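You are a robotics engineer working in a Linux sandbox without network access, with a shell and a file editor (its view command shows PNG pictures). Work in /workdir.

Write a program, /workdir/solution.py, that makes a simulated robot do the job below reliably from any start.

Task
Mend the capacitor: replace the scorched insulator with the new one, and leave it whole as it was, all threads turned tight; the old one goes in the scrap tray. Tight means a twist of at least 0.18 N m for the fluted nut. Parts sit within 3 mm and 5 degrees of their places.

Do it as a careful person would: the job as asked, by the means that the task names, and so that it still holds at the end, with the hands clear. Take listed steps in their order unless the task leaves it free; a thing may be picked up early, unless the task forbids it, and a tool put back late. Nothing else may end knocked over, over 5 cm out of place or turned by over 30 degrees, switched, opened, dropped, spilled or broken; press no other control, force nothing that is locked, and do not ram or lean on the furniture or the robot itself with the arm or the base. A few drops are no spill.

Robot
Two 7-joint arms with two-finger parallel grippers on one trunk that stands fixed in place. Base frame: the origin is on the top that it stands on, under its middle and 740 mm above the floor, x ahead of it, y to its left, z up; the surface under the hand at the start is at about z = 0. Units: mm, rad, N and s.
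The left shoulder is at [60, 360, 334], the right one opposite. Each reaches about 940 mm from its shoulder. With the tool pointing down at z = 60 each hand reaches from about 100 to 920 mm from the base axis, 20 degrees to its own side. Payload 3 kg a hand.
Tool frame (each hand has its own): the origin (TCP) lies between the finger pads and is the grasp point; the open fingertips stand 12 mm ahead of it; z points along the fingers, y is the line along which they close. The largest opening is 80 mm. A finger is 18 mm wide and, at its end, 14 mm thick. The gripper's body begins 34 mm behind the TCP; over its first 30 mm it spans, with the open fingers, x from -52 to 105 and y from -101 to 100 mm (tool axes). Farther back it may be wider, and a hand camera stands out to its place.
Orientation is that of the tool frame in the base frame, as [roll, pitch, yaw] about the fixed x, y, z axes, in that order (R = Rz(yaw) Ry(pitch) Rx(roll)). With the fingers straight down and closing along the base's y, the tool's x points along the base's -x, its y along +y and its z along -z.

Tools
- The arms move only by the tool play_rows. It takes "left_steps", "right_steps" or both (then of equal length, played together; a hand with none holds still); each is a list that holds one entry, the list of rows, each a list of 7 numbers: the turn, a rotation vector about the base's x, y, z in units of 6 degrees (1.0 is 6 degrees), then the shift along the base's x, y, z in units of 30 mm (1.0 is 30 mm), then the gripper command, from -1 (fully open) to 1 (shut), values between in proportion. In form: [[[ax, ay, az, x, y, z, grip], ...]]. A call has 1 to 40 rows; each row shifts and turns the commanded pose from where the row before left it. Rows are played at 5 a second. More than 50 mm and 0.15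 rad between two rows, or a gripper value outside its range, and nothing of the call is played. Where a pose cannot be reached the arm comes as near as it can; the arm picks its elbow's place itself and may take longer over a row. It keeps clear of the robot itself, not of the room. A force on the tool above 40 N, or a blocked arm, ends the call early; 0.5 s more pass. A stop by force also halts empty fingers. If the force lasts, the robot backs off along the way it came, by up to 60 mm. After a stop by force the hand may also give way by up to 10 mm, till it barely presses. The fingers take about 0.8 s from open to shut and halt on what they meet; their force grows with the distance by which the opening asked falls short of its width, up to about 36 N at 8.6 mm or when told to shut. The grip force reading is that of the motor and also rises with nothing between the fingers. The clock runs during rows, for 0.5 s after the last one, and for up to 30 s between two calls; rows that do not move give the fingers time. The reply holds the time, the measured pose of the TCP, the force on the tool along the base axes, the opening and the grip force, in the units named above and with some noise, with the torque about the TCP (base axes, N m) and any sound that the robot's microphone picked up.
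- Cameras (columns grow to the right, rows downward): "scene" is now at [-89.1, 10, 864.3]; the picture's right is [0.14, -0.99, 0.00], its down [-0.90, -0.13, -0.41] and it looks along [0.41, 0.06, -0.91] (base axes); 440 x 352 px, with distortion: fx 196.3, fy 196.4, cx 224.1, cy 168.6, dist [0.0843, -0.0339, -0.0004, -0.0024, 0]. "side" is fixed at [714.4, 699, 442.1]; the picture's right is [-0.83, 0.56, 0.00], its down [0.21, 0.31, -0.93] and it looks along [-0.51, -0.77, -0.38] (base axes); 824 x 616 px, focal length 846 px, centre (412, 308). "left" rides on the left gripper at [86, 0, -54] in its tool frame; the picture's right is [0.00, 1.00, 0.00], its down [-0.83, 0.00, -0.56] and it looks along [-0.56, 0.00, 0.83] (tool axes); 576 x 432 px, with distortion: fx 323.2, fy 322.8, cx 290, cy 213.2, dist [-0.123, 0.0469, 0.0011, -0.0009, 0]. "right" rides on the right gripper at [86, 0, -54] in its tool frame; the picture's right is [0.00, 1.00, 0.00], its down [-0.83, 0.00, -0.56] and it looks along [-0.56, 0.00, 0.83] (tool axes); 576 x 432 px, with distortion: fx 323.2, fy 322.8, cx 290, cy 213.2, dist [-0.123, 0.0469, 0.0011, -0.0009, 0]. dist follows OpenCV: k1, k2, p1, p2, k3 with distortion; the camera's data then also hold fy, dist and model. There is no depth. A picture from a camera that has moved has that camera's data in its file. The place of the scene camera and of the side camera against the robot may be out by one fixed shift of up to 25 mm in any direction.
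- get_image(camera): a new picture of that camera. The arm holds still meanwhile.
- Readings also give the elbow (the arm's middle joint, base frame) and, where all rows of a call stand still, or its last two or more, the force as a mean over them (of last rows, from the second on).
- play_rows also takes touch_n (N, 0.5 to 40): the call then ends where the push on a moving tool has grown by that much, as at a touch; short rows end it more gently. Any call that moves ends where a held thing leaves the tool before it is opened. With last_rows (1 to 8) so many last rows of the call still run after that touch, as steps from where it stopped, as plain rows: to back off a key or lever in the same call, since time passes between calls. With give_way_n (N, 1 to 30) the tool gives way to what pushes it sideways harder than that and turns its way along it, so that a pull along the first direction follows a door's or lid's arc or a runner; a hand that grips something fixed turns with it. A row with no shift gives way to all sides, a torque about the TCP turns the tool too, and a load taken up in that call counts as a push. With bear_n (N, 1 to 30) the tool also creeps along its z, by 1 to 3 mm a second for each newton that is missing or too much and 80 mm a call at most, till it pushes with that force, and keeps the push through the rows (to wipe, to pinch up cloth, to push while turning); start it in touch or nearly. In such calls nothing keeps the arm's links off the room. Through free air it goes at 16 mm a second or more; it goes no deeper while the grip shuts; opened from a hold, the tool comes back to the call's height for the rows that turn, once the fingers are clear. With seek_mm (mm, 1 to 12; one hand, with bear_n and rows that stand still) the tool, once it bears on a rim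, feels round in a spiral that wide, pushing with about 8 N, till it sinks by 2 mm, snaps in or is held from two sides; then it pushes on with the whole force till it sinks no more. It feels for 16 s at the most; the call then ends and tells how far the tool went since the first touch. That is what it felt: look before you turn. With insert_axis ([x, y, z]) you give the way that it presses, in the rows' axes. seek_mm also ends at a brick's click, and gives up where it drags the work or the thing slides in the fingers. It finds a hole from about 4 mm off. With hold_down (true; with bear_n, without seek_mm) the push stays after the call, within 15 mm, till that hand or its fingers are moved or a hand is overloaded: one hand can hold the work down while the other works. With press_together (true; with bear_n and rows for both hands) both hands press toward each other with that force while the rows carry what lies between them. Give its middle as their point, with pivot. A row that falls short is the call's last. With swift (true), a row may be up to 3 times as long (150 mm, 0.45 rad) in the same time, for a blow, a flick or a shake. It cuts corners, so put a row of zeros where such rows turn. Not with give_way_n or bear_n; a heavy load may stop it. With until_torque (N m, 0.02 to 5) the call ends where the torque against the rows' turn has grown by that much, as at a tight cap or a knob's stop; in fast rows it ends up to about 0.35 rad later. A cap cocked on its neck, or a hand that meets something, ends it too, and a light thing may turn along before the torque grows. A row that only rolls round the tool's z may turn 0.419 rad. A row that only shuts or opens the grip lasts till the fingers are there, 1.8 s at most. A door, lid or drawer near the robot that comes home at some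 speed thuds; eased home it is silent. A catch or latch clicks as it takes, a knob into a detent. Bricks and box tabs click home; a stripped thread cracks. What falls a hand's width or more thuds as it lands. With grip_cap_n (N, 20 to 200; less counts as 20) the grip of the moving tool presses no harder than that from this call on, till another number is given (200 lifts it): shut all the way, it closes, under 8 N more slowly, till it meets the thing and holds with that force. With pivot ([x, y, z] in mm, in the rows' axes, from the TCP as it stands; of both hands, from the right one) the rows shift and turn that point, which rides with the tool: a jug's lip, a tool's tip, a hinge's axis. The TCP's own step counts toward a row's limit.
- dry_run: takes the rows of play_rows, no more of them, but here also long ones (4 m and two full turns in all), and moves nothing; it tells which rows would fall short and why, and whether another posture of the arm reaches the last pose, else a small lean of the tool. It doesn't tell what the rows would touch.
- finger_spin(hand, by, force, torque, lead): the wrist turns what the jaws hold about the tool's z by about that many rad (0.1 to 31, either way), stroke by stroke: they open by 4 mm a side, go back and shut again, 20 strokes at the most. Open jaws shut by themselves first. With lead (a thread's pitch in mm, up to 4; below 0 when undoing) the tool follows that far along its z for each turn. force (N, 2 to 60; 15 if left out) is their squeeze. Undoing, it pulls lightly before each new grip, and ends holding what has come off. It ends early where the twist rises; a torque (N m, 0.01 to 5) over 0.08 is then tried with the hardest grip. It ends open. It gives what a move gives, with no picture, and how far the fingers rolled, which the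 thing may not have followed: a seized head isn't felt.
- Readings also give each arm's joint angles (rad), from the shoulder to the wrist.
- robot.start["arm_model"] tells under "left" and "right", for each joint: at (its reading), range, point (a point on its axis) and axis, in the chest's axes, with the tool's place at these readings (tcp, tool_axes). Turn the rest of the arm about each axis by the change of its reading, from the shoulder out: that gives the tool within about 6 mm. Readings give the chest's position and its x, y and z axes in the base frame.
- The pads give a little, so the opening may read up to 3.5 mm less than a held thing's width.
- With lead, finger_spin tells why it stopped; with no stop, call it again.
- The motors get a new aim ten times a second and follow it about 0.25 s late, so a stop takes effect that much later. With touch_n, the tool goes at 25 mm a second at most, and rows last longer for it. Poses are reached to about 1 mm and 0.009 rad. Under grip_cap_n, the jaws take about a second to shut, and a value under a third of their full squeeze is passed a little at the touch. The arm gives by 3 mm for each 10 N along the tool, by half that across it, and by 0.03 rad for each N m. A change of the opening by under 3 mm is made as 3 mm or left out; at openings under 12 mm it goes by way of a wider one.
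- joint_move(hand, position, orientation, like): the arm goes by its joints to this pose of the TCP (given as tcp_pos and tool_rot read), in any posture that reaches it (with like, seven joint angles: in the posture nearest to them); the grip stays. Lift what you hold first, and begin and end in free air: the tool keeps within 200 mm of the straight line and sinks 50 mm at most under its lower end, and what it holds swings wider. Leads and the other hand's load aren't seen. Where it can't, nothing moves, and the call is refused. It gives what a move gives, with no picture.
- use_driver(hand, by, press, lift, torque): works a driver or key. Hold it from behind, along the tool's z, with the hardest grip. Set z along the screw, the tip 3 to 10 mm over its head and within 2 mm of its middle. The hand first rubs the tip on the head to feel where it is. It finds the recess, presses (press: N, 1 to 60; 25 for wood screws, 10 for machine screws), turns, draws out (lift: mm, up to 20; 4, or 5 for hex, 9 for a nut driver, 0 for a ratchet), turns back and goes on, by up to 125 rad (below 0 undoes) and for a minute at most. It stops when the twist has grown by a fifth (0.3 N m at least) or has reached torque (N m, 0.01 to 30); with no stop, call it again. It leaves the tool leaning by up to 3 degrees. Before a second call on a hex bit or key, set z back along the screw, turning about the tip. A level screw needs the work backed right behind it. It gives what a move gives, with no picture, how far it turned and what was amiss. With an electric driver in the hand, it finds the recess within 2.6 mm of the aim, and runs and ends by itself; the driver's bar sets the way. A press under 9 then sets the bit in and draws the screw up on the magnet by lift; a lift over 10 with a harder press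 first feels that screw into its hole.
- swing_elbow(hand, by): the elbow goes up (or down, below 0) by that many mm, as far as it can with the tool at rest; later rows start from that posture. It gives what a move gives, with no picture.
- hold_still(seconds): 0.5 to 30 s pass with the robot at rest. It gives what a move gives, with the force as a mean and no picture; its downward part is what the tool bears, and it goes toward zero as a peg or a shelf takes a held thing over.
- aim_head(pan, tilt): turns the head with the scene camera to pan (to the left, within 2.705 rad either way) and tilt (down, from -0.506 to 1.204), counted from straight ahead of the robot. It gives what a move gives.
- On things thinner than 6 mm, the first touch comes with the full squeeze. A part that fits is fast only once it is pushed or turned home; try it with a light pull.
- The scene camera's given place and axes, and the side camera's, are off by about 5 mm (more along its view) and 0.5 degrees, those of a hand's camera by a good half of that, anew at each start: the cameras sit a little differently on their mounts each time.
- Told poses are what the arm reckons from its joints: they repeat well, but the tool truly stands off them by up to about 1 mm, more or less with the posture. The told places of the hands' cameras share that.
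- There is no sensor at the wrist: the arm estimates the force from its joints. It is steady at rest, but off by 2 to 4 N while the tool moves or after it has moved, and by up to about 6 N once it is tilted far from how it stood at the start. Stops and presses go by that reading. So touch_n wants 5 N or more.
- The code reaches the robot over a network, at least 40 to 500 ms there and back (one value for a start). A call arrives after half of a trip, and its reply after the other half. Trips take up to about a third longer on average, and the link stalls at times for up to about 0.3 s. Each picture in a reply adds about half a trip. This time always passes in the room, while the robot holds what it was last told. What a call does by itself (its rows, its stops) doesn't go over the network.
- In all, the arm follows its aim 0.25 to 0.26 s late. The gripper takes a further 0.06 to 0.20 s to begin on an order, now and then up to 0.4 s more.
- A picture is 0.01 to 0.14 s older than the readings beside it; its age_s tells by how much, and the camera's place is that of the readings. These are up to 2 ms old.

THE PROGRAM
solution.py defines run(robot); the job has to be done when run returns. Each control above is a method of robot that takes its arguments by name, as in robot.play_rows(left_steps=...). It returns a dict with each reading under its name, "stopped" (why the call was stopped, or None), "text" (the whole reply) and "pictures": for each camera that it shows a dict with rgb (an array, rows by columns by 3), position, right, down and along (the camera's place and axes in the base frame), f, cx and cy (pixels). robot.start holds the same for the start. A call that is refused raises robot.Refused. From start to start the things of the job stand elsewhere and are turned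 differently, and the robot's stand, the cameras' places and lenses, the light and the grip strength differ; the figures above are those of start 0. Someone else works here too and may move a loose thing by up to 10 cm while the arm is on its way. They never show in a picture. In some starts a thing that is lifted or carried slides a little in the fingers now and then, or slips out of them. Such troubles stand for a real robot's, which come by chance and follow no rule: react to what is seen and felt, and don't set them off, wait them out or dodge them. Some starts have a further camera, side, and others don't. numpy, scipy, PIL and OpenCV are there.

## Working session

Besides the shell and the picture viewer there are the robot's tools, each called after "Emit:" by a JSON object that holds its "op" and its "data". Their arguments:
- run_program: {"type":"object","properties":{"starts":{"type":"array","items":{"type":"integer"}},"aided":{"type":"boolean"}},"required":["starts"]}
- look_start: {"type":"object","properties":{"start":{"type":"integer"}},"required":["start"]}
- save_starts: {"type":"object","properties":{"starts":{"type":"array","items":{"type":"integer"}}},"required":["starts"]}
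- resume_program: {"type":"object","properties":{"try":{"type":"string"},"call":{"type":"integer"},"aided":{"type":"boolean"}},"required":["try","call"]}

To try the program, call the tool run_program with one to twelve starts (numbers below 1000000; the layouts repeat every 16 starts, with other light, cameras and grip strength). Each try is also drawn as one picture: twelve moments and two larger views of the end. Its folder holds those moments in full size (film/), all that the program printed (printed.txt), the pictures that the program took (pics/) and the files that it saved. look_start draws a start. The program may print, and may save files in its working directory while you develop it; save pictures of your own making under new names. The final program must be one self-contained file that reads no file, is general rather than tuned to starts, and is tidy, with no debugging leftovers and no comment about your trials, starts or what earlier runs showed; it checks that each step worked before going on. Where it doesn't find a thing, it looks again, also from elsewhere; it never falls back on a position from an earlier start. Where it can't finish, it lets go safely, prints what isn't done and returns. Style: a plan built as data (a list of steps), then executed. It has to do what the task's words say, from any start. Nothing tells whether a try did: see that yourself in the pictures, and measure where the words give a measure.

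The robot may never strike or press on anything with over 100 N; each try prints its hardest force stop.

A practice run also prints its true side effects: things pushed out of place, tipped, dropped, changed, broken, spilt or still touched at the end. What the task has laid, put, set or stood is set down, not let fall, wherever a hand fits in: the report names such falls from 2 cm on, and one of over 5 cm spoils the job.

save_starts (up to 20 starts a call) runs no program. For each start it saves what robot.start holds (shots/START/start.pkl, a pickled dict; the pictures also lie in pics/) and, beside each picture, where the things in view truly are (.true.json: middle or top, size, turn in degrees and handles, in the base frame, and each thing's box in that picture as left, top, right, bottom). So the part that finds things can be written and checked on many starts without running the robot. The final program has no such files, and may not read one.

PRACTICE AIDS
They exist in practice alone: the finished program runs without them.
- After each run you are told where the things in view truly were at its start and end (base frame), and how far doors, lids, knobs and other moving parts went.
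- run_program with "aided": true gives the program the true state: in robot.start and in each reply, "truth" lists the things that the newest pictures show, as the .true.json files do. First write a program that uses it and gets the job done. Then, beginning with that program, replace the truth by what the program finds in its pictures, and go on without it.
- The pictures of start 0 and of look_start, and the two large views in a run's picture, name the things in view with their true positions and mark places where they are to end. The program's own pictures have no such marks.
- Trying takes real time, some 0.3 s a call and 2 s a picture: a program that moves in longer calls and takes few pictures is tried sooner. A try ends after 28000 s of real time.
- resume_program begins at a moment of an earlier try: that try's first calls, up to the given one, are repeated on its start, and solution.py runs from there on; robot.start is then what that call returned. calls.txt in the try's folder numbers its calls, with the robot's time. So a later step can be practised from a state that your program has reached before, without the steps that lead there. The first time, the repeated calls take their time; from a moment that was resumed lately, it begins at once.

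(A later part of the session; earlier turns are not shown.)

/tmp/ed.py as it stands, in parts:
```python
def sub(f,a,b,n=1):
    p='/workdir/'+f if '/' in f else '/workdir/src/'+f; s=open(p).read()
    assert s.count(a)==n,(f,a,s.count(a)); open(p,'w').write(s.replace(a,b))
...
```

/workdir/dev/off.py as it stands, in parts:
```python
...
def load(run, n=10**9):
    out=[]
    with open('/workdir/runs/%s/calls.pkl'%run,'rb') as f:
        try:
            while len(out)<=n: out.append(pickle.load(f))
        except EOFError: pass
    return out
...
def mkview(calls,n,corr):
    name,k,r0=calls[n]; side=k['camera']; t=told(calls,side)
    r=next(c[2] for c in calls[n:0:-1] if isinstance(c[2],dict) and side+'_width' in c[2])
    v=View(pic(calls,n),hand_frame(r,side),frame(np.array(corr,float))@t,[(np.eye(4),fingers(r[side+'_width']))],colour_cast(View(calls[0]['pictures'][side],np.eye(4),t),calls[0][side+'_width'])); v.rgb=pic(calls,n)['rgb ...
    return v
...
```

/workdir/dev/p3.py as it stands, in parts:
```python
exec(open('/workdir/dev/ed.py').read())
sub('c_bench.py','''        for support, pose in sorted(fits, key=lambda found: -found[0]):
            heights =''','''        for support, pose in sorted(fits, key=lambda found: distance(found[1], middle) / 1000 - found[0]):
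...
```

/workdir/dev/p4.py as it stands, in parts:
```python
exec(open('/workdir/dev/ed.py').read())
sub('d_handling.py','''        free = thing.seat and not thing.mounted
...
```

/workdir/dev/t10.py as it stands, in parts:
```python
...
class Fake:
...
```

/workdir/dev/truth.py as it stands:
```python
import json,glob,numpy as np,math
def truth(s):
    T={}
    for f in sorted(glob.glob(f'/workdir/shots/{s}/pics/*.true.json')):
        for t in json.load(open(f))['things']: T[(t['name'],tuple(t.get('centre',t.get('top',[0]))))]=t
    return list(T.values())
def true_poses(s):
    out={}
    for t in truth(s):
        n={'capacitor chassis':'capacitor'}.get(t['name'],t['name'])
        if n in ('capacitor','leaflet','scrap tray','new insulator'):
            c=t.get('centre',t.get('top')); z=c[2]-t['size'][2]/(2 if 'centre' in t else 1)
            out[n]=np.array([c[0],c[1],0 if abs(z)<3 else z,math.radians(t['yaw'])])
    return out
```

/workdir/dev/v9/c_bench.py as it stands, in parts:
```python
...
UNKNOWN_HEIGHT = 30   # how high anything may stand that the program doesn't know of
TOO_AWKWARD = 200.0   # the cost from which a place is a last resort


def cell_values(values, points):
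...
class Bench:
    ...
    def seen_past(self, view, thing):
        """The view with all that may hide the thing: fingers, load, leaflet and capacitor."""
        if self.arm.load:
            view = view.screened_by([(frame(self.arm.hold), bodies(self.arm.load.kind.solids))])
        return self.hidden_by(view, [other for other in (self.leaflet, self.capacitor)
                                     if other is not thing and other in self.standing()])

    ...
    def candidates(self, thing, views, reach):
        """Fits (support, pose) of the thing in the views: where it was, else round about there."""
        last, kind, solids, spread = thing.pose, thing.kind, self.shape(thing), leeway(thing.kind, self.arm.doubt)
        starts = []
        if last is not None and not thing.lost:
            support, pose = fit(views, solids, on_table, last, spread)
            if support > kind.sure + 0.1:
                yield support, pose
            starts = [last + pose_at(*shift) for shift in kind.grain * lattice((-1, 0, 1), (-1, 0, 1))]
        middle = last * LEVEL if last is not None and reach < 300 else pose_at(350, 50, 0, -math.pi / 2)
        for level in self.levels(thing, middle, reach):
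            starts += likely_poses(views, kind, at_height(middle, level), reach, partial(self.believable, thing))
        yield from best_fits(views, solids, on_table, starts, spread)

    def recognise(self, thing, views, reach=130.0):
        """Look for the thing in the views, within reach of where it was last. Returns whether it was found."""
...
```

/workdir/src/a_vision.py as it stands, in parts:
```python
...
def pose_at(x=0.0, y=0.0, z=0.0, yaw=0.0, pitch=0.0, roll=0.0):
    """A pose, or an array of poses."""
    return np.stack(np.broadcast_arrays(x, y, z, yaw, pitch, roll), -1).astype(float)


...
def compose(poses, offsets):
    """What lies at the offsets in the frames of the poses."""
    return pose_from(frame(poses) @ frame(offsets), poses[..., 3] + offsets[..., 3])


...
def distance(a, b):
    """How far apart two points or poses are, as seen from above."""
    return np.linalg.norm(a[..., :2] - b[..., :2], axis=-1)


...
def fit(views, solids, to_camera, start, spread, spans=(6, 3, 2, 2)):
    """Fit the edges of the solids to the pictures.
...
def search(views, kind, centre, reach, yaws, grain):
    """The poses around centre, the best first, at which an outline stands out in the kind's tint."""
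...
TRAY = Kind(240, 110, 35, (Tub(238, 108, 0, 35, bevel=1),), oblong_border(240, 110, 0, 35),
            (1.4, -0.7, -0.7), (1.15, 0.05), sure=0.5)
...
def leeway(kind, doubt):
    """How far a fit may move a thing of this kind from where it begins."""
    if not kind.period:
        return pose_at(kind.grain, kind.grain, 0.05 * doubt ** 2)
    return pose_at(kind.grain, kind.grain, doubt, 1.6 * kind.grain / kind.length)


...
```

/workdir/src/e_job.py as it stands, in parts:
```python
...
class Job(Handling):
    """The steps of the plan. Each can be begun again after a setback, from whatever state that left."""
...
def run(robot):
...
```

```bash
cd /workdir && cat > dev/t35.py <<'EOF'
"""Close look at the tray, begun from wrong poses."""
exec(open('/workdir/dev/t10.py').read().split("if __name__")[0])
def one(run):
    calls=load(run,80); s=int(run.split('start')[1])%16; T={k:pose_at(*v) for k,v in true_poses(s).items()}
    log=open(f'/workdir/runs/{run}/log.txt').read()
    corr=[float(v) for v in re.search(r'\n *(\d+) .*-> None [\d.]+\[([^\]]*)\].* cam ',log).group(2).split()][-6:]
    m=re.search(r'\n *(\d+) .*recognise\(scrap tray,\(view,view\)\) -> True [\d.]+\[([^\]]*)\]',log)
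    if not m: return run
    ns=[n for n in range(1,int(m.group(1))+1) if calls[n][0]=='get_image'][-2:]
    tr=T.get('scrap tray',pose_at(*map(float,m.group(2).split())))
    job=Job(Fake(calls[0])); job.arm.doubt=1.0; job.leaflet.pose=T['leaflet']; job.capacitor.pose=T['capacitor']
    out=[]
    for d in (-25,-18,-12,12,18,25):
        job.tray.pose=compose(tr,pose_at(d)); views=[mkview(calls,n,corr) for n in ns]
        sup=fit([job.seen_past(v,job.tray) for v in views],TRAY.solids,on_table,job.tray.pose,leeway(TRAY,1.0))
        r=job.recognise(job.tray,views)
        out.append('%.2f@%.0f>%s%.0f'%(sup[0],distance(sup[1],tr),'' if r else 'NO',distance(job.tray.pose,tr)))
    return run+' '+'  '.join(out)
if __name__=='__main__':
    from multiprocessing import Pool
    with Pool(2) as P:
        for o in P.imap(one,[p.split('/')[-2] for p in sorted(glob.glob('/workdir/runs/03[24]*/calls.pkl'))]): print(o,flush=True)
EOF
OMP_NUM_THREADS=1 python3 dev/t35.py
```

```text
032_start48 0.45@24>2  0.54@20>2  0.45@11>2  0.51@11>2  0.58@16>2  0.47@27>2
032_start49 0.43@22>2  0.40@21>2  0.46@8>2  0.57@12>2  0.49@16>2  0.46@28>2
032_start50 0.41@26>0  0.57@17>0  0.51@12>0  0.59@13>0  0.51@15>0  0.62@27>27
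032_start51 0.47@24>2  0.45@20>2  0.44@8>1  0.56@10>1  0.51@14>2  0.44@27>2
032_start52 0.43@21>2  0.44@21>1  0.51@8>1  0.58@10>1  0.47@15>1  0.47@27>1
032_start53 0.43@26>2  0.47@20>2  0.48@13>2  0.52@10>2  0.45@16>2  0.51@27>2
032_start55 0.48@20>2  0.47@19>2  0.41@9>2  0.61@10>10  0.43@17>2  0.53@26>2
032_start56 0.28@26>2  0.39@17>2  0.38@16>2  0.47@15>2  0.49@15>2  0.46@30>2
032_start57 0.46@25>1  0.53@20>1  0.51@11>1  0.60@11>11  0.50@18>1  0.54@27>1
032_start58 0.45@20>1  0.45@20>1  0.51@9>1  0.58@11>1  0.47@16>1  0.47@27>1
032_start59 0.15@23>0  0.39@18>0  0.40@10>0  0.49@13>0  0.47@13>0  0.46@27>0
032_start61 0.29@25>1  0.51@18>2  0.48@12>2  0.58@12>2  0.59@17>2  0.51@27>2
034_start106
034_start107 0.35@25>0  0.45@19>0  0.51@11>0  0.57@11>0  0.62@16>16  0.55@27>0
034_start200 0.41@25>2  0.48@19>2  0.42@12>2  0.48@13>2  0.57@15>2  0.41@26>2
034_start201 0.41@26>1  0.47@19>2  0.44@12>2  0.55@12>2  0.59@14>2  0.57@28>1
034_start202 0.45@20>1  0.45@20>1  0.52@9>1  0.60@10>1  0.46@17>1  0.46@27>1
034_start203 0.12@25>0  0.42@18>0  0.43@12>0  0.50@12>0  0.41@17>0  0.49@26>0
034_start204 0.47@20>1  0.45@20>1  0.51@8>1  0.55@11>2  0.45@16>1  0.46@27>2
034_start205 0.30@25>2  0.39@21>2  0.33@11>2  0.51@13>2  0.42@17>2  0.47@31>2
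034_start206 0.48@23>2  0.51@21>2  0.45@10>2  0.53@10>2  0.42@16>2  0.47@27>2
034_start207 0.17@25>2  0.42@18>2  0.44@10>2  0.50@13>2  0.41@17>2  0.46@28>2
034_start208 0.45@20>2  0.45@20>2  0.31@12>2  0.49@10>2  0.43@15>2  0.43@27>2
034_start58 0.48@20>1  0.49@20>1  0.52@10>1  0.64@10>10  0.50@16>1  0.46@27>1
```

```bash
cd /workdir && cat > /tmp/e.py <<'EOF'
exec(open('/workdir/dev/ed.py').read())
sub('c_bench.py','''            if support > kind.sure + 0.1:''','''            if support > BEYOND_DOUBT:''')
sub('c_bench.py','''TOO_AWKWARD = 200.0   # the cost from which a place is a last resort
''','''TOO_AWKWARD = 200.0   # the cost from which a place is a last resort
BEYOND_DOUBT = 0.68   # the support from which a thing that is seen where it was needs no further search
''')
EOF
python3 /tmp/e.py && OMP_NUM_THREADS=1 python3 dev/t35.py | grep -E '>[0-9]{2}|NO'; OMP_NUM_THREADS=1 timeout 300 python3 dev/mock.py 0 10 2>&1 | grep -v '^  clear'; cat build.py; python3 build.py dev; awk 'length>120' src/*.py | wc -l
```

```text
0 ok calls 529 rows 2244 minclear 22 cpu 15
10 ok calls 567 rows 2331 minclear 4 cpu 18
"""build.py [dev [NAME=value ...]]: joins src/*.py into solution.py; dev appends the logging harness."""
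import sys,glob
s="\n\n".join(open(f).read() for f in sorted(glob.glob('/workdir/src/[a-z]_*.py')))
if sys.argv[1:2]==['dev']:
    s+="\n"+"\n".join(sys.argv[2:])+"\n"+"".join("_EXP_SRC=%r\n"%open(eval(a[5:])).read() for a in sys.argv[2:] if a.startswith("_EXP="))+open('/workdir/dev/harness.py').read()
open('/workdir/solution.py','w').write(s); compile(s,'solution.py','exec'); print(len(s.split('\n')),'lines')
2169 lines
0
```

Emit:
{"op": "run_program", "data": {"starts": [106,209,210,211,212,213,214,215,216,217,219,222], "aided": true}}

```text
start 106: the program ran to its end; ended at 528 s after 308 calls; force stops 0; side effects: none; picture: runs/035_start106/film.png
truly, at the start (base frame, mm): capacitor chassis middle [225.0, 221.0, 46.0], turned -90.0 degrees; stand-off middle [225.0, 271.0, 28.0], turned -90.0 degrees; stand-off middle [224.0, 171.0, 28.0], turned -90.0 degrees; lower plate middle [225.0, 221.0, 45.0], turned -90.0 degrees; new insulator middle [125.0, -9.0, 25.0], turned -82.0 degrees; terminal plate middle [225.0, 221.0, 72.0], turned -90.0 degrees; clamp bridge middle [225.0, 221.0, 64.0], turned -90.0 degrees; fluted nut middle [225.0, 271.0, 76.0], turned -90.0 degrees; fluted nut middle [224.0, 171.0, 76.0], turned -90.0 degrees; scorched insulator middle [225.0, 221.0, 50.0], turned -90.0 degrees; scrap top [386.0, 3.0, 4.0], turned -95.0 degrees; leaflet middle [569.0, 210.0, 133.0], turned -92.0 degrees; scrap tray middle [386.0, 3.0, 18.0], turned -95.0 degrees; plate rest middle [240.0, 500.0, 11.0], turned -90.0 degrees
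truly, at the end (base frame, mm): capacitor chassis middle [252.0, 211.0, 46.0], turned -89.0 degrees; stand-off middle [251.0, 261.0, 28.0], turned -89.0 degrees; stand-off middle [252.0, 161.0, 28.0], turned -89.0 degrees; lower plate middle [252.0, 211.0, 45.0], turned -89.0 degrees; new insulator middle [125.0, -9.0, 25.0], turned -82.0 degrees; terminal plate middle [252.0, 211.0, 72.0], turned -89.0 degrees; clamp bridge middle [175.0, 203.0, 5.0], turned -86.0 degrees; fluted nut middle [343.0, 243.0, 7.0], turned -43.0 degrees; fluted nut middle [188.0, -8.0, 7.0], turned -33.0 degrees; scorched insulator middle [252.0, 211.0, 51.0], turned -89.0 degrees; scrap top [386.0, 3.0, 4.0], turned -95.0 degrees; insulator rest middle [125.0, -9.0, 11.0], turned -82.0 degrees; scrap tray middle [386.0, 3.0, 18.0], turned -95.0 degrees
take off clamp bridge: the clamp bridge slipped out of the fingers
take off clamp bridge: the hand has no way to grip the clamp bridge
take off clamp bridge: the hand has no way to grip the clamp bridge
take off clamp bridge: the hand has no way to grip the clamp bridge
take off clamp bridge: the hand has no way to grip the clamp bridge
take off clamp bridge: the hand has no way to grip the clamp bridge
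take off clamp bridge: the hand has no way to grip the clamp bridge
take off clamp bridge: the hand has no way to grip the clamp bridge
Not done: take off clamp bridge; take off terminal plate; scrap scorched insulator; put on new insulator; put on terminal plate; put on clamp bridge; put on first nut; screw tight first nut; put on second nut; screw tight second nut; put back capacitor; inspect capacitor; withdraw
calls 308 clock 528 real 809

start 209: the program ran to its end; ended at 2412 s after 1141 calls; force stops 0; side effects: none; picture: runs/035_start209/film.png
truly, at the start (base frame, mm): capacitor chassis middle [161.0, 142.0, 46.0], turned -156.0 degrees; stand-off middle [207.0, 162.0, 28.0], turned -156.0 degrees; stand-off middle [116.0, 121.0, 28.0], turned -156.0 degrees; new insulator middle [238.0, -97.0, 25.0], turned -111.0 degrees; terminal plate middle [161.0, 142.0, 72.0], turned -156.0 degrees; clamp bridge middle [161.0, 142.0, 64.0], turned -156.0 degrees; fluted nut middle [207.0, 162.0, 76.0], turned -156.0 degrees; fluted nut middle [116.0, 121.0, 76.0], turned -156.0 degrees; scorched insulator middle [161.0, 142.0, 50.0], turned -156.0 degrees; scrap top [400.0, -182.0, 4.0], turned -93.0 degrees; spares carton middle [650.0, 600.0, 85.0], turned -93.0 degrees; leaflet middle [584.0, 117.0, 133.0], turned -92.0 degrees; plate rest middle [240.0, 350.0, 11.0], turned -90.0 degrees; scrap tray middle [400.0, -182.0, 18.0], turned -93.0 degrees; insulator rest middle [238.0, -97.0, 11.0], turned -111.0 degrees
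truly, at the end (base frame, mm): capacitor chassis middle [162.0, 140.0, 46.0], turned -155.0 degrees; stand-off middle [207.0, 161.0, 28.0], turned -155.0 degrees; stand-off middle [116.0, 120.0, 28.0], turned -155.0 degrees; new insulator middle [162.0, 141.0, 50.0], turned -155.0 degrees; terminal plate middle [162.0, 141.0, 72.0], turned -155.0 degrees; clamp bridge middle [162.0, 142.0, 64.0], turned -156.0 degrees; fluted nut middle [207.0, 161.0, 76.0], turned -150.0 degrees; fluted nut middle [116.0, 119.0, 76.0], turned 94.0 degrees; scorched insulator middle [402.0, -182.0, 7.0], turned 87.0 degrees; scrap top [401.0, -182.0, 4.0], turned -93.0 degrees; plate rest middle [240.0, 350.0, 11.0], turned -90.0 degrees; insulator rest middle [238.0, -97.0, 11.0], turned -111.0 degrees
put on second nut: the second nut slipped out of the fingers
screw tight second nut: the second nut did not come tight
screw tight second nut: the second nut did not come tight
screw tight second nut: the second nut did not come tight
screw tight second nut: the second nut did not come tight
screw tight second nut: the second nut did not come tight
screw tight second nut: the second nut did not come tight
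screw tight second nut: the second nut did not come tight
screw tight second nut: the second nut did not come tight
Not done: screw tight second nut; put back capacitor; inspect capacitor; withdraw
calls 1141 clock 2412 real 3052

start 210: the program ran to its end; ended at 1147 s after 705 calls; force stops 0; side effects: none; picture: runs/035_start210/film.png
truly, at the start (base frame, mm): capacitor chassis middle [275.0, 159.0, 46.0], turned -32.0 degrees; stand-off middle [232.0, 185.0, 28.0], turned -32.0 degrees; stand-off middle [317.0, 133.0, 28.0], turned -32.0 degrees; new insulator middle [133.0, -87.0, 25.0], turned -75.0 degrees; terminal plate middle [275.0, 159.0, 72.0], turned -32.0 degrees; clamp bridge middle [275.0, 159.0, 64.0], turned -32.0 degrees; fluted nut middle [232.0, 185.0, 76.0], turned -32.0 degrees; fluted nut middle [317.0, 133.0, 76.0], turned -32.0 degrees; scorched insulator middle [275.0, 159.0, 50.0], turned -32.0 degrees; scrap top [314.0, -101.0, 4.0], turned -113.0 degrees; leaflet middle [585.0, 149.0, 133.0], turned -103.0 degrees; spares carton middle [650.0, 650.0, 85.0], turned -93.0 degrees; plate rest middle [240.0, 400.0, 11.0], turned -90.0 degrees; scrap tray middle [314.0, -101.0, 18.0], turned -113.0 degrees
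truly, at the end (base frame, mm): capacitor chassis middle [274.0, 157.0, 46.0], turned -31.0 degrees; stand-off middle [231.0, 183.0, 28.0], turned -31.0 degrees; stand-off middle [316.0, 130.0, 28.0], turned -32.0 degrees; new insulator middle [273.0, 156.0, 50.0], turned -31.0 degrees; terminal plate middle [274.0, 157.0, 72.0], turned -32.0 degrees; clamp bridge middle [273.0, 156.0, 64.0], turned -32.0 degrees; fluted nut middle [231.0, 183.0, 76.0], turned 55.0 degrees; fluted nut middle [316.0, 131.0, 76.0], turned 57.0 degrees; scorched insulator middle [320.0, -98.0, 7.0], turned -113.0 degrees; scrap top [317.0, -102.0, 4.0], turned -114.0 degrees; leaflet middle [585.0, 149.0, 133.0], turned -103.0 degrees; scrap tray middle [317.0, -102.0, 18.0], turned -114.0 degrees; plate rest middle [240.0, 400.0, 11.0], turned -90.0 degrees; insulator rest middle [133.0, -87.0, 11.0], turned -75.0 degrees
The capacitor is mended and the scorched insulator lies in the scrap tray.
calls 705 clock 1147 real 1627

start 211: the program ran to its end; ended at 1038 s after 702 calls; force stops 0; side effects: none; picture: runs/035_start211/film.png
truly, at the start (base frame, mm): capacitor chassis middle [182.0, 147.0, 46.0], turned -83.0 degrees; new insulator middle [192.0, -78.0, 25.0], turned -68.0 degrees; terminal plate middle [182.0, 147.0, 72.0], turned -83.0 degrees; clamp bridge middle [182.0, 147.0, 64.0], turned -83.0 degrees; fluted nut middle [176.0, 196.0, 76.0], turned -83.0 degrees; fluted nut middle [188.0, 97.0, 76.0], turned -83.0 degrees; scorched insulator middle [182.0, 147.0, 50.0], turned -83.0 degrees; scrap top [366.0, -123.0, 4.0], turned -87.0 degrees; leaflet middle [466.0, 253.0, 133.0], turned -80.0 degrees; spares carton middle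 [650.0, 650.0, 85.0], turned -93.0 degrees; scrap tray middle [366.0, -123.0, 18.0], turned -87.0 degrees; plate rest middle [240.0, 400.0, 11.0], turned -90.0 degrees
truly, at the end (base frame, mm): capacitor chassis middle [186.0, 144.0, 46.0], turned -84.0 degrees; new insulator middle [185.0, 144.0, 50.0], turned -84.0 degrees; terminal plate middle [185.0, 144.0, 72.0], turned -84.0 degrees; clamp bridge middle [186.0, 144.0, 64.0], turned -83.0 degrees; fluted nut middle [180.0, 194.0, 76.0], turned -127.0 degrees; fluted nut middle [191.0, 94.0, 76.0], turned -49.0 degrees; scorched insulator middle [367.0, -121.0, 7.0], turned -87.0 degrees; scrap top [367.0, -123.0, 4.0], turned -87.0 degrees; insulator rest middle [192.0, -78.0, 11.0], turned -68.0 degrees; leaflet middle [466.0, 253.0, 133.0], turned -80.0 degrees; scrap tray middle [367.0, -123.0, 18.0], turned -87.0 degrees; plate rest middle [240.0, 400.0, 11.0], turned -90.0 degrees
The capacitor is mended and the scorched insulator lies in the scrap tray.
calls 702 clock 1038 real 1509

start 212: the program ran to its end; ended at 1016 s after 671 calls; force stops 0; side effects: none; picture: runs/035_start212/film.png
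truly, at the start (base frame, mm): capacitor chassis middle [276.0, 180.0, 46.0], turned -72.0 degrees; stand-off middle [260.0, 228.0, 28.0], turned -72.0 degrees; stand-off middle [291.0, 133.0, 28.0], turned -72.0 degrees; new insulator middle [243.0, -64.0, 25.0], turned -107.0 degrees; terminal plate middle [276.0, 180.0, 72.0], turned -72.0 degrees; clamp bridge middle [276.0, 180.0, 64.0], turned -72.0 degrees; fluted nut middle [260.0, 228.0, 76.0], turned -72.0 degrees; fluted nut middle [291.0, 133.0, 76.0], turned -72.0 degrees; scorched insulator middle [276.0, 180.0, 50.0], turned -72.0 degrees; scrap top [430.0, -145.0, 4.0], turned -82.0 degrees; leaflet middle [545.0, 242.0, 133.0], turned -79.0 degrees; scrap tray middle [430.0, -145.0, 18.0], turned -82.0 degrees; plate rest middle [240.0, 400.0, 11.0], turned -90.0 degrees; insulator rest middle [243.0, -64.0, 11.0], turned -107.0 degrees; spares carton middle [650.0, 650.0, 85.0], turned -93.0 degrees
truly, at the end (base frame, mm): capacitor chassis middle [276.0, 180.0, 46.0], turned -72.0 degrees; stand-off middle [260.0, 227.0, 28.0], turned -72.0 degrees; stand-off middle [291.0, 132.0, 28.0], turned -72.0 degrees; new insulator middle [276.0, 180.0, 50.0], turned -72.0 degrees; terminal plate middle [276.0, 179.0, 72.0], turned -72.0 degrees; clamp bridge middle [276.0, 180.0, 64.0], turned -72.0 degrees; fluted nut middle [260.0, 227.0, 76.0], turned -63.0 degrees; fluted nut middle [291.0, 132.0, 76.0], turned -118.0 degrees; scorched insulator middle [434.0, -142.0, 7.0], turned -82.0 degrees; scrap top [433.0, -144.0, 4.0], turned -82.0 degrees; leaflet middle [545.0, 242.0, 133.0], turned -79.0 degrees; insulator rest middle [243.0, -64.0, 11.0], turned -107.0 degrees; plate rest middle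 [240.0, 400.0, 11.0], turned -90.0 degrees
The capacitor is mended and the scorched insulator lies in the scrap tray.
calls 671 clock 1016 real 1484

start 213: the program ran to its end; ended at 1107 s after 673 calls; force stops 0; side effects: none; picture: runs/035_start213/film.png
truly, at the start (base frame, mm): capacitor chassis middle [191.0, 123.0, 46.0], turned -88.0 degrees; stand-off middle [189.0, 173.0, 28.0], turned -88.0 degrees; stand-off middle [192.0, 73.0, 28.0], turned -88.0 degrees; new insulator middle [250.0, -95.0, 25.0], turned -102.0 degrees; terminal plate middle [191.0, 123.0, 72.0], turned -88.0 degrees; clamp bridge middle [191.0, 123.0, 64.0], turned -88.0 degrees; fluted nut middle [189.0, 173.0, 76.0], turned -88.0 degrees; fluted nut middle [192.0, 73.0, 76.0], turned -88.0 degrees; scorched insulator middle [191.0, 123.0, 50.0], turned -88.0 degrees; scrap top [475.0, -114.0, 4.0], turned -93.0 degrees; leaflet middle [447.0, 254.0, 133.0], turned -88.0 degrees; scrap tray middle [475.0, -114.0, 18.0], turned -93.0 degrees; plate rest middle [240.0, 400.0, 11.0], turned -90.0 degrees; insulator rest middle [250.0, -95.0, 11.0], turned -102.0 degrees
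truly, at the end (base frame, mm): capacitor chassis middle [191.0, 123.0, 46.0], turned -88.0 degrees; stand-off middle [189.0, 173.0, 28.0], turned -88.0 degrees; stand-off middle [192.0, 73.0, 28.0], turned -88.0 degrees; new insulator middle [191.0, 124.0, 50.0], turned -88.0 degrees; terminal plate middle [190.0, 124.0, 72.0], turned -89.0 degrees; clamp bridge middle [191.0, 123.0, 64.0], turned -88.0 degrees; fluted nut middle [189.0, 173.0, 76.0], turned -28.0 degrees; fluted nut middle [192.0, 73.0, 76.0], turned -135.0 degrees; scorched insulator middle [477.0, -111.0, 7.0], turned -94.0 degrees; scrap top [477.0, -114.0, 4.0], turned -93.0 degrees; insulator rest middle [249.0, -95.0, 11.0], turned -102.0 degrees; leaflet middle [447.0, 254.0, 133.0], turned -88.0 degrees
The capacitor is mended and the scorched insulator lies in the scrap tray.
calls 673 clock 1106 real 1570

start 214: the program ran to its end; ended at 1206 s after 701 calls; force stops 1, the hardest at 40 N; side effects: none; picture: runs/035_start214/film.png
truly, at the start (base frame, mm): capacitor chassis middle [223.0, 245.0, 46.0], turned -70.0 degrees; stand-off middle [206.0, 291.0, 28.0], turned -70.0 degrees; stand-off middle [241.0, 198.0, 28.0], turned -70.0 degrees; lower plate middle [223.0, 245.0, 45.0], turned -70.0 degrees; new insulator middle [251.0, -47.0, 25.0], turned -92.0 degrees; terminal plate middle [223.0, 245.0, 72.0], turned -70.0 degrees; clamp bridge middle [223.0, 245.0, 64.0], turned -70.0 degrees; fluted nut middle [206.0, 291.0, 76.0], turned -70.0 degrees; fluted nut middle [241.0, 198.0, 76.0], turned -70.0 degrees; scorched insulator middle [223.0, 245.0, 50.0], turned -70.0 degrees; scrap top [433.0, -37.0, 4.0], turned -70.0 degrees; leaflet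 middle [510.0, 359.0, 133.0], turned -95.0 degrees; scrap tray middle [433.0, -37.0, 18.0], turned -70.0 degrees; plate rest middle [240.0, 500.0, 11.0], turned -90.0 degrees; spares carton middle [650.0, 750.0, 85.0], turned -93.0 degrees
truly, at the end (base frame, mm): capacitor chassis middle [226.0, 241.0, 46.0], turned -69.0 degrees; stand-off middle [209.0, 288.0, 28.0], turned -69.0 degrees; stand-off middle [244.0, 194.0, 28.0], turned -69.0 degrees; new insulator middle [226.0, 242.0, 50.0], turned -69.0 degrees; terminal plate middle [225.0, 242.0, 72.0], turned -69.0 degrees; clamp bridge middle [226.0, 242.0, 64.0], turned -69.0 degrees; fluted nut middle [209.0, 288.0, 76.0], turned -165.0 degrees; fluted nut middle [244.0, 194.0, 76.0], turned -51.0 degrees; scorched insulator middle [433.0, -36.0, 7.0], turned -69.0 degrees; scrap top [433.0, -37.0, 4.0], turned -70.0 degrees; leaflet middle [510.0, 359.0, 133.0], turned -95.0 degrees; insulator rest middle [251.0, -47.0, 11.0], turned -92.0 degrees; plate rest middle [240.0, 500.0, 11.0], turned -90.0 degrees; scrap tray middle [433.0, -37.0, 18.0], turned -70.0 degrees
The capacitor is mended and the scorched insulator lies in the scrap tray.
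calls 701 clock 1206 real 1662

start 215: the program ran to its end; ended at 1089 s after 705 calls; force stops 0; side effects: none; picture: runs/035_start215/film.png
truly, at the start (base frame, mm): capacitor chassis middle [173.0, 149.0, 46.0], turned -78.0 degrees; stand-off middle [162.0, 198.0, 28.0], turned -78.0 degrees; stand-off middle [183.0, 100.0, 28.0], turned -78.0 degrees; lower plate middle [173.0, 149.0, 45.0], turned -78.0 degrees; new insulator middle [344.0, -193.0, 25.0], turned -62.0 degrees; terminal plate middle [173.0, 149.0, 72.0], turned -78.0 degrees; clamp bridge middle [173.0, 149.0, 64.0], turned -78.0 degrees; fluted nut middle [162.0, 198.0, 76.0], turned -78.0 degrees; fluted nut middle [183.0, 100.0, 76.0], turned -78.0 degrees; scorched insulator middle [173.0, 149.0, 50.0], turned -78.0 degrees; scrap top [359.0, 50.0, 4.0], turned -86.0 degrees; leaflet middle [574.0, 105.0, 133.0], turned -95.0 degrees; spares carton middle [650.0, 600.0, 85.0], turned -93.0 degrees; scrap tray middle [359.0, 50.0, 18.0], turned -86.0 degrees; insulator rest middle [344.0, -193.0, 11.0], turned -62.0 degrees; plate rest middle [240.0, 350.0, 11.0], turned -90.0 degrees
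truly, at the end (base frame, mm): capacitor chassis middle [176.0, 145.0, 46.0], turned -78.0 degrees; stand-off middle [166.0, 194.0, 28.0], turned -78.0 degrees; stand-off middle [186.0, 96.0, 28.0], turned -78.0 degrees; lower plate middle [176.0, 145.0, 45.0], turned -78.0 degrees; new insulator middle [176.0, 145.0, 50.0], turned -78.0 degrees; terminal plate middle [176.0, 145.0, 72.0], turned -78.0 degrees; clamp bridge middle [175.0, 145.0, 64.0], turned -78.0 degrees; fluted nut middle [166.0, 194.0, 76.0], turned 11.0 degrees; fluted nut middle [186.0, 96.0, 76.0], turned -37.0 degrees; scorched insulator middle [362.0, 53.0, 7.0], turned -85.0 degrees; scrap top [360.0, 50.0, 4.0], turned -86.0 degrees; scrap tray middle [360.0, 50.0, 18.0], turned -86.0 degrees; plate rest middle [240.0, 350.0, 11.0], turned -90.0 degrees
put on first nut: the jaws did not shut on the first nut
The capacitor is mended and the scorched insulator lies in the scrap tray.
calls 705 clock 1089 real 1526

start 216: the program ran to its end; ended at 950 s after 677 calls; force stops 1, the hardest at 40 N; side effects: none; picture: runs/035_start216/film.png
truly, at the start (base frame, mm): capacitor chassis middle [283.0, 87.0, 46.0], turned -67.0 degrees; stand-off middle [264.0, 133.0, 28.0], turned -67.0 degrees; stand-off middle [302.0, 41.0, 28.0], turned -67.0 degrees; lower plate middle [283.0, 87.0, 45.0], turned -67.0 degrees; new insulator middle [110.0, -142.0, 25.0], turned -111.0 degrees; terminal plate middle [283.0, 87.0, 72.0], turned -67.0 degrees; clamp bridge middle [283.0, 87.0, 64.0], turned -67.0 degrees; fluted nut middle [264.0, 133.0, 76.0], turned -67.0 degrees; fluted nut middle [302.0, 41.0, 76.0], turned -67.0 degrees; scorched insulator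 middle [283.0, 87.0, 50.0], turned -67.0 degrees; scrap top [397.0, -231.0, 4.0], turned -109.0 degrees; leaflet middle [532.0, 149.0, 133.0], turned -91.0 degrees; spares carton middle [650.0, 550.0, 85.0], turned -93.0 degrees; scrap tray middle [397.0, -231.0, 18.0], turned -109.0 degrees
truly, at the end (base frame, mm): capacitor chassis middle [283.0, 86.0, 46.0], turned -67.0 degrees; stand-off middle [264.0, 132.0, 28.0], turned -67.0 degrees; stand-off middle [302.0, 40.0, 28.0], turned -67.0 degrees; lower plate middle [283.0, 86.0, 45.0], turned -67.0 degrees; new insulator middle [283.0, 86.0, 50.0], turned -67.0 degrees; terminal plate middle [283.0, 86.0, 72.0], turned -67.0 degrees; clamp bridge middle [283.0, 86.0, 64.0], turned -67.0 degrees; fluted nut middle [264.0, 132.0, 76.0], turned -54.0 degrees; fluted nut middle [302.0, 40.0, 76.0], turned -35.0 degrees; scorched insulator middle [398.0, -230.0, 7.0], turned -109.0 degrees; scrap top [398.0, -232.0, 4.0], turned -109.0 degrees; leaflet middle [532.0, 149.0, 133.0], turned -91.0 degrees; plate rest middle [240.0, 300.0, 11.0], turned -90.0 degrees; insulator rest middle [110.0, -142.0, 11.0], turned -111.0 degrees; scrap tray middle [398.0, -232.0, 18.0], turned -109.0 degrees
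The capacitor is mended and the scorched insulator lies in the scrap tray.
calls 677 clock 950 real 1384

start 217: the program ran to its end; ended at 950 s after 664 calls; force stops 0; side effects: none; picture: runs/035_start217/film.png
truly, at the start (base frame, mm): capacitor chassis middle [148.0, 126.0, 46.0], turned -75.0 degrees; stand-off middle [136.0, 175.0, 28.0], turned -75.0 degrees; stand-off middle [161.0, 78.0, 28.0], turned -75.0 degrees; new insulator middle [251.0, -116.0, 25.0], turned -92.0 degrees; terminal plate middle [148.0, 126.0, 72.0], turned -75.0 degrees; clamp bridge middle [148.0, 126.0, 64.0], turned -75.0 degrees; fluted nut middle [136.0, 175.0, 76.0], turned -75.0 degrees; fluted nut middle [161.0, 78.0, 76.0], turned -75.0 degrees; scorched insulator middle [148.0, 126.0, 50.0], turned -75.0 degrees; scrap top [396.0, -150.0, 4.0], turned -105.0 degrees; leaflet middle [551.0, 228.0, 133.0], turned -92.0 degrees; scrap tray middle [396.0, -150.0, 18.0], turned -105.0 degrees; spares carton middle [650.0, 650.0, 85.0], turned -93.0 degrees; plate rest middle [240.0, 400.0, 11.0], turned -90.0 degrees
truly, at the end (base frame, mm): capacitor chassis middle [148.0, 106.0, 46.0], turned -76.0 degrees; stand-off middle [136.0, 154.0, 28.0], turned -76.0 degrees; stand-off middle [161.0, 57.0, 28.0], turned -76.0 degrees; new insulator middle [149.0, 106.0, 50.0], turned -76.0 degrees; terminal plate middle [148.0, 106.0, 72.0], turned -76.0 degrees; clamp bridge middle [149.0, 106.0, 64.0], turned -76.0 degrees; fluted nut middle [136.0, 154.0, 76.0], turned -111.0 degrees; fluted nut middle [161.0, 57.0, 76.0], turned -141.0 degrees; scorched insulator middle [397.0, -147.0, 7.0], turned -106.0 degrees; scrap top [395.0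, -151.0, 4.0], turned -105.0 degrees; insulator rest middle [251.0, -116.0, 11.0], turned -92.0 degrees
The capacitor is mended and the scorched insulator lies in the scrap tray.
calls 664 clock 950 real 1409

start 219: the program ran to its end; ended at 1145 s after 674 calls; force stops 0; side effects: none; picture: runs/035_start219/film.png
truly, at the start (base frame, mm): capacitor chassis middle [233.0, 265.0, 46.0], turned -109.0 degrees; stand-off middle [250.0, 312.0, 28.0], turned -109.0 degrees; stand-off middle [217.0, 218.0, 28.0], turned -109.0 degrees; lower plate middle [233.0, 265.0, 45.0], turned -109.0 degrees; new insulator middle [154.0, -14.0, 25.0], turned -87.0 degrees; terminal plate middle [233.0, 265.0, 72.0], turned -109.0 degrees; clamp bridge middle [233.0, 265.0, 64.0], turned -109.0 degrees; fluted nut middle [250.0, 312.0, 76.0], turned -109.0 degrees; fluted nut middle [217.0, 218.0, 76.0], turned -109.0 degrees; scorched insulator middle [233.0, 265.0, 50.0], turned -109.0 degrees; scrap top [299.0, -68.0, 4.0], turned -107.0 degrees; leaflet middle [577.0, 166.0, 133.0], turned -80.0 degrees; plate rest middle [240.0, 500.0, 11.0], turned -90.0 degrees; spares carton middle [650.0, 750.0, 85.0], turned -93.0 degrees; scrap tray middle [299.0, -68.0, 18.0], turned -107.0 degrees
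truly, at the end (base frame, mm): capacitor chassis middle [250.0, 257.0, 46.0], turned -109.0 degrees; stand-off middle [266.0, 304.0, 28.0], turned -109.0 degrees; stand-off middle [233.0, 209.0, 28.0], turned -109.0 degrees; lower plate middle [249.0, 257.0, 45.0], turned -109.0 degrees; new insulator middle [249.0, 257.0, 50.0], turned -109.0 degrees; terminal plate middle [249.0, 257.0, 72.0], turned -109.0 degrees; clamp bridge middle [249.0, 256.0, 64.0], turned -109.0 degrees; fluted nut middle [266.0, 304.0, 76.0], turned -124.0 degrees; fluted nut middle [233.0, 209.0, 76.0], turned 170.0 degrees; scorched insulator middle [302.0, -67.0, 7.0], turned -107.0 degrees; scrap top [300.0, -68.0, 4.0], turned -107.0 degrees; insulator rest middle [154.0, -14.0, 11.0], turned -87.0 degrees; leaflet middle [577.0, 166.0, 133.0], turned -80.0 degrees; plate rest middle [240.0, 500.0, 11.0], turned -90.0 degrees; scrap tray middle [300.0, -68.0, 18.0], turned -107.0 degrees
The capacitor is mended and the scorched insulator lies in the scrap tray.
calls 674 clock 1145 real 1591

start 222: the program ran to its end; ended at 1150 s after 671 calls; force stops 0; side effects: none; picture: runs/035_start222/film.png
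truly, at the start (base frame, mm): capacitor chassis middle [280.0, 273.0, 46.0], turned -148.0 degrees; stand-off middle [323.0, 299.0, 28.0], turned -148.0 degrees; stand-off middle [238.0, 247.0, 28.0], turned -148.0 degrees; lower plate middle [280.0, 273.0, 45.0], turned -148.0 degrees; new insulator middle [228.0, -48.0, 25.0], turned -86.0 degrees; terminal plate middle [280.0, 273.0, 72.0], turned -148.0 degrees; clamp bridge middle [280.0, 273.0, 64.0], turned -148.0 degrees; fluted nut middle [323.0, 299.0, 76.0], turned -148.0 degrees; fluted nut middle [238.0, 247.0, 76.0], turned -148.0 degrees; scorched insulator middle [280.0, 273.0, 50.0], turned -148.0 degrees; scrap top [374.0, -69.0, 4.0], turned -89.0 degrees; leaflet middle [562.0, 250.0, 133.0], turned -92.0 degrees; plate rest middle [240.0, 500.0, 11.0], turned -90.0 degrees; scrap tray middle [374.0, -69.0, 18.0], turned -89.0 degrees; spares carton middle [650.0, 750.0, 85.0], turned -93.0 degrees
truly, at the end (base frame, mm): capacitor chassis middle [289.0, 274.0, 46.0], turned -149.0 degrees; stand-off middle [332.0, 300.0, 28.0], turned -149.0 degrees; stand-off middle [246.0, 248.0, 28.0], turned -149.0 degrees; lower plate middle [289.0, 274.0, 45.0], turned -149.0 degrees; new insulator middle [290.0, 275.0, 50.0], turned -149.0 degrees; terminal plate middle [290.0, 274.0, 72.0], turned -149.0 degrees; clamp bridge middle [290.0, 274.0, 64.0], turned -149.0 degrees; fluted nut middle [332.0, 300.0, 76.0], turned 171.0 degrees; fluted nut middle [247.0, 248.0, 76.0], turned 165.0 degrees; scorched insulator middle [373.0, -68.0, 7.0], turned -89.0 degrees; scrap top [374.0, -69.0, 4.0], turned -89.0 degrees; leaflet middle [562.0, 250.0, 133.0], turned -92.0 degrees; plate rest middle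 [240.0, 500.0, 11.0], turned -90.0 degrees; insulator rest middle [228.0, -48.0, 11.0], turned -86.0 degrees
The capacitor is mended and the scorched insulator lies in the scrap tray.
calls 671 clock 1150 real 1604
```

```bash
cd /workdir; cat dev/lg.sh dev/inc.sh; for s in 214 216 215; do echo == $s; grep -n -B6 -A3 -E "PLAY_ROWS|SETBACK|FINGER_SPIN.*(40 N|overload)" runs/035_start$s/log.txt | cut -c1-260 | head -24; done
```

```text
#!/bin/bash
# lg.sh run from to [width]
grep -v "joints allow a turn\| PIC " /workdir/runs/$1/log.txt | awk -v a=$2 -v b=$3 '$1>=a && $1<=b' | cut -c1-${4:-190}
#!/bin/bash
# inc.sh RUN: the incidents of a batch
for d in /workdir/runs/$1_*; do echo "== $(basename $d)"; grep "INJECTED\|SETBACK\|PLAY_ROWS\|UNEXPECTED\|NOTE \[\"right hand\|Traceback\|seek()" $d/log.txt | sed 's/right joints allow a turn[^]]*]//; s/  */ /g' | cut -c1-${2:-130} | head -${3:-14}; done
== 214
205- 243  434.0  choose(arr(1500, 6),arr(1500,),lay the second nut aside) -> [332.0 -68.0 14.0 3.177 -0.001 0.000] cheapest 51
206- 243  434.0  set_down([332.0 -68.0 14.0 3.177 -0.001 0.000],0.00)
207- 246  440.7   travel([332.0 -68.0 44.0 3.177 -0.001 0.000]) -> None at [331.5 -68.2 59.5 3.182 -0.000 -0.002] q [0.65, 0.22, 0.14, 2.71, -0.14, 0.21, -2.26]
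208- 247  440.7   PIC right
209- 247  440.7   check_hold(view) -> True 0.91[0.0 0.0 -14.1 0.000 0.006 0.000] hold [0.0 0.0 -14.1 0.000 0.006 0.000] TRUE d=[0.5 0.8] dz=0 dyaw=0 tilt=0
210- 248  443.8   feel(21.17) -> False at [331.9 -67.9 21.2 3.175 -0.000 -0.003] F [0.3, 1.5, 0.1]
211: 249  445.9   PLAY_ROWS {'touch_n': 6.5} ["right joints allow a turn about the tool's z of: [5.236, -2.094]", 'stops so far: 1, the hardest at 40 N', 'stopped in row 6 (right hand): the force on the tool passed its limit at 40 N (the readings are from afte
212- 249  445.9   feel(5.17,pace=1.50,force=6.50) -> True at [331.5 -67.8 14.6 3.175 -0.000 -0.003] F [-0.3, 1.3, -1.2]
213- 249  445.9   touch_down(14.17) -> 0.43 
214- 252  450.3   feel(32.09,force=12) -> False at [331.1 -68.1 32.1 3.175 -0.000 -0.003] F [0.0, 1.2, -0.4]
--
503- 537  884.8  stroke(first nut,4.22,-0.18,press=0.00) -> None z 84.0 w 24.6 e [-0.0 -0.2 -0.9 -0.009 0.005 0.004] F [-1.4, 0.5, -1.7]
504- 541  891.7  settle([255.0 268.6 84.9 4.225],within=0.80) -> None e [0.6 0.1 0.3 -0.001 0.002 0.004] trim [0.5 0.9 2.8 -0.004]
505- 543  896.5  stroke(first nut,4.22,-0.18,press=0.00) -> None z 84.0 w 24.4 e [-0.6 -0.3 -0.0 -0.007 0.003 0.002] F [-0.2, 2.8, -1.7]
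506- 545  897.8  PIC right
507- 545  897.8  measure_lift(first nut) -> None 0.87[255.1 268.4 69.7 -1.183] 0.86[274.0 222.1 0.1 -1.183] lift 0.67 TRUE d=[0.1 0.4] dz=1 dyaw=0 tilt=0
508- 547  903.1 settle([255.1 268.4 83.7 4.225],within=0.80) -> None e [-0.1 -0.1 -0.4 -0.003 0.004 0.002] trim [0.5 0.9 2.8 -0.004]
509: 548  911.1 FINGER_SPIN {'hand': 'right', 'by': 2.0, 'force': 30, 'torque': 0.3, 'lead': 1.25} ['stops so far: 1, the hardest at 40 N', 'fingers rolled: 2.007', 'strokes: 2'] [255.0, 268.3, 83.6] 38.9 [0.934, 0.709, 0.368, 1.766, -0.361, 0.737, -0.728]
510- 549  911.1 PIC right
511- 549  911.1 measure_lift(first nut) -> None 0.90[274.0 222.9 0.3 -1.181] 0.77[255.0 269.2 69.5 -1.181] lift 0.18 TRUE d=[-0.   1.2] dz=0 dyaw=0 tilt=0
512- 551  915.2 settle([255.0 269.2 83.5 4.225],within=0.80) -> None e [0.3 0.1 -0.2 -0.001 -0.004 0.001] trim [0.0 0.0 0.0 0.000]
513: 552  929.1 FINGER_SPIN {'hand': 'right', 'by': 2.0, 'force': 30, 'torque': 0.3, 'lead': 1.25} ['stops so far: 1, the hardest at 40 N', 'fingers rolled: 0.646', 'strokes: 2', 'stopped: the twist at the wrist rose to the torque asked for'] [254.9, 267.9, 83
514- 553  929.1 PIC right
515- 553  929.1 measure_lift(first nut) -> None 0.80[255.6 268.7 70.1 -1.182] 0.79[274.6 222.5 0.3 -1.182] lift 0.75 TRUE d=[0.6 0.7] dz=1 dyaw=0 tilt=0
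== 216
128- 140  200.3  choose(arr(1500, 6),arr(1500,),lay the first nut aside) -> [163.4 16.3 13.9 2.871 0.001 -0.000] cheapest 35
129- 140  200.3  set_down([163.4 16.3 13.9 2.871 0.001 -0.000],0.00)
130- 143  205.4   travel([163.4 16.3 43.9 2.871 0.001 -0.000]) -> None at [163.5 15.9 59.1 2.875 0.002 -0.002] q [0.68, 0.25, 0.5, 2.71, -0.53, 0.24, -1.19]
131- 144  205.4   PIC right
132- 144  205.4   check_hold(view) -> True 0.91[-0.6 0.1 -13.9 0.000 -0.005 0.000] hold [-0.6 0.1 -13.9 0.000 -0.005 0.000] TRUE d=[ 0.1 -0.4] dz=0 dyaw=0 tilt=0
133- 145  207.9   feel(20.92) -> False at [163.3 16.1 21.5 2.877 0.002 -0.002] F [-1.8, 0.6, -1.2]
134: 146  209.7   PLAY_ROWS {'touch_n': 6.5} ["right joints allow a turn about the tool's z of: [3.316, -2.967]", 'stops so far: 1, the hardest at 40 N', 'stopped in row 7 (right hand): the force on the tool passed its limit at 40 N (the readings are from afte
135- 146  209.7   feel(4.92,pace=1.50,force=6.50) -> True at [163.2 15.7 14.4 2.877 0.002 -0.002] F [-1.7, 0.5, -0.2]
136- 146  209.7   touch_down(13.92) -> 0.48 
137- 149  213.1   feel(32.07,force=12) -> False at [163.5 16.7 31.8 2.875 0.002 -0.002] F [-1.2, 1.3, -2.1]
--
516- 533  703.0  stroke(first nut,4.13,-0.21,press=0.00) -> None z 84.2 w 24.3 e [-0.4 -0.3 -0.5 0.002 0.002 0.000] F [0.4, 1.9, -0.6]
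517- 535  706.9  settle([263.8 132.8 84.7 4.135],within=0.80) -> None e [0.2 0.5 -0.5 0.011 -0.000 0.002] trim [-0.2 -0.0 2.1 0.002]
518- 537  711.1  stroke(first nut,4.13,-0.21,press=0.00) -> None z 83.2 w 24.6 e [0.0 -0.3 -0.6 -0.000 -0.002 -0.004] F [0.6, 2.1, -0.6]
519- 539  712.1  PIC right
520- 539  712.1  measure_lift(first nut) -> None 0.91[263.9 132.8 69.8 -1.175] 0.90[283.2 86.7 0.3 -1.175] lift 0.44 TRUE d=[-0.1  0.8] dz=1 dyaw=0 tilt=0
521- 542  716.9 settle([263.9 132.8 83.8 4.135],within=0.80) -> None e [0.7 -0.4 -0.2 -0.000 -0.002 -0.004] trim [0.4 -0.3 3.0 0.002]
522: 543  724.4 FINGER_SPIN {'hand': 'right', 'by': 2.0, 'force': 30, 'torque': 0.3, 'lead': 1.25} ['stops so far: 1, the hardest at 40 N', 'fingers rolled: 2.007', 'strokes: 2'] [264.0, 132.2, 82.5] 38.9 [0.909, 0.407, 0.25, 2.274, -0.213, 0.48, -0.81]
523- 544  724.4 PIC right
524- 544  724.4 measure_lift(first nut) -> None 0.96[283.4 85.9 0.1 -1.173] 0.72[264.0 132.0 69.4 -1.173] lift 0.30 TRUE d=[0.1 0. ] dz=0 dyaw=0 tilt=0
525- 546  727.4 settle([264.1 132.0 83.4 4.135],within=0.80) -> None e [0.0 -0.0 0.7 0.002 -0.001 0.002] trim [0.0 0.0 0.0 0.000]
526: 547  744.3 FINGER_SPIN {'hand': 'right', 'by': 2.0, 'force': 30, 'torque': 0.3, 'lead': 1.25} ['stops so far: 1, the hardest at 40 N', 'fingers rolled: 1.082', 'strokes: 2', 'stopped: the twist at the wrist rose to the torque asked for'] [264.4, 132.8, 84
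527- 548  744.3 PIC right
528- 548  744.3 measure_lift(first nut) -> None 0.91[283.4 86.4 0.7 -1.177] 0.80[264.2 132.6 69.3 -1.177] lift 0.00 TRUE d=[0.2 0.6] dz=1 dyaw=0 tilt=0
== 215
434- 439  644.6   feel(54.00) -> False at [343.6 305.1 53.7 1.781 0.003 0.002] F [-0.6, 1.1, 0.0]
435- 440  644.6   PIC right
436- 440  644.6   recognise(first nut,(view)) -> True 0.83[344.0 304.1 0.0 4.310] TRUE d=[-1.   0.1] dz=0 dyaw=0 tilt=0
437- 443  647.9   settle([344.0 304.1 54.0 1.776]) -> None e [0.2 -0.3 -0.5 -0.005 0.003 0.002] trim [0.1 -0.5 0.5 -0.004]
438- 444  650.0   feel(20.00) -> False at [344.3 304.4 19.9 1.772 0.003 0.002] F [-0.5, 0.3, -1.0]
439- 445  651.6   feel(14.00,pace=2) -> False at [344.4 304.4 13.6 1.772 0.003 0.002] F [-0.1, 0.7, 0.6]
440: 448  655.2  SETBACK the jaws did not shut on the first nut
441- 448  655.2 recover()
442- 449  656.7  feel(32.00,force=12) -> False at [344.4 303.8 31.9 1.772 0.003 0.002] F [1.2, -1.0, -1.9]
443- 450  658.3 fetch(first nut)
```

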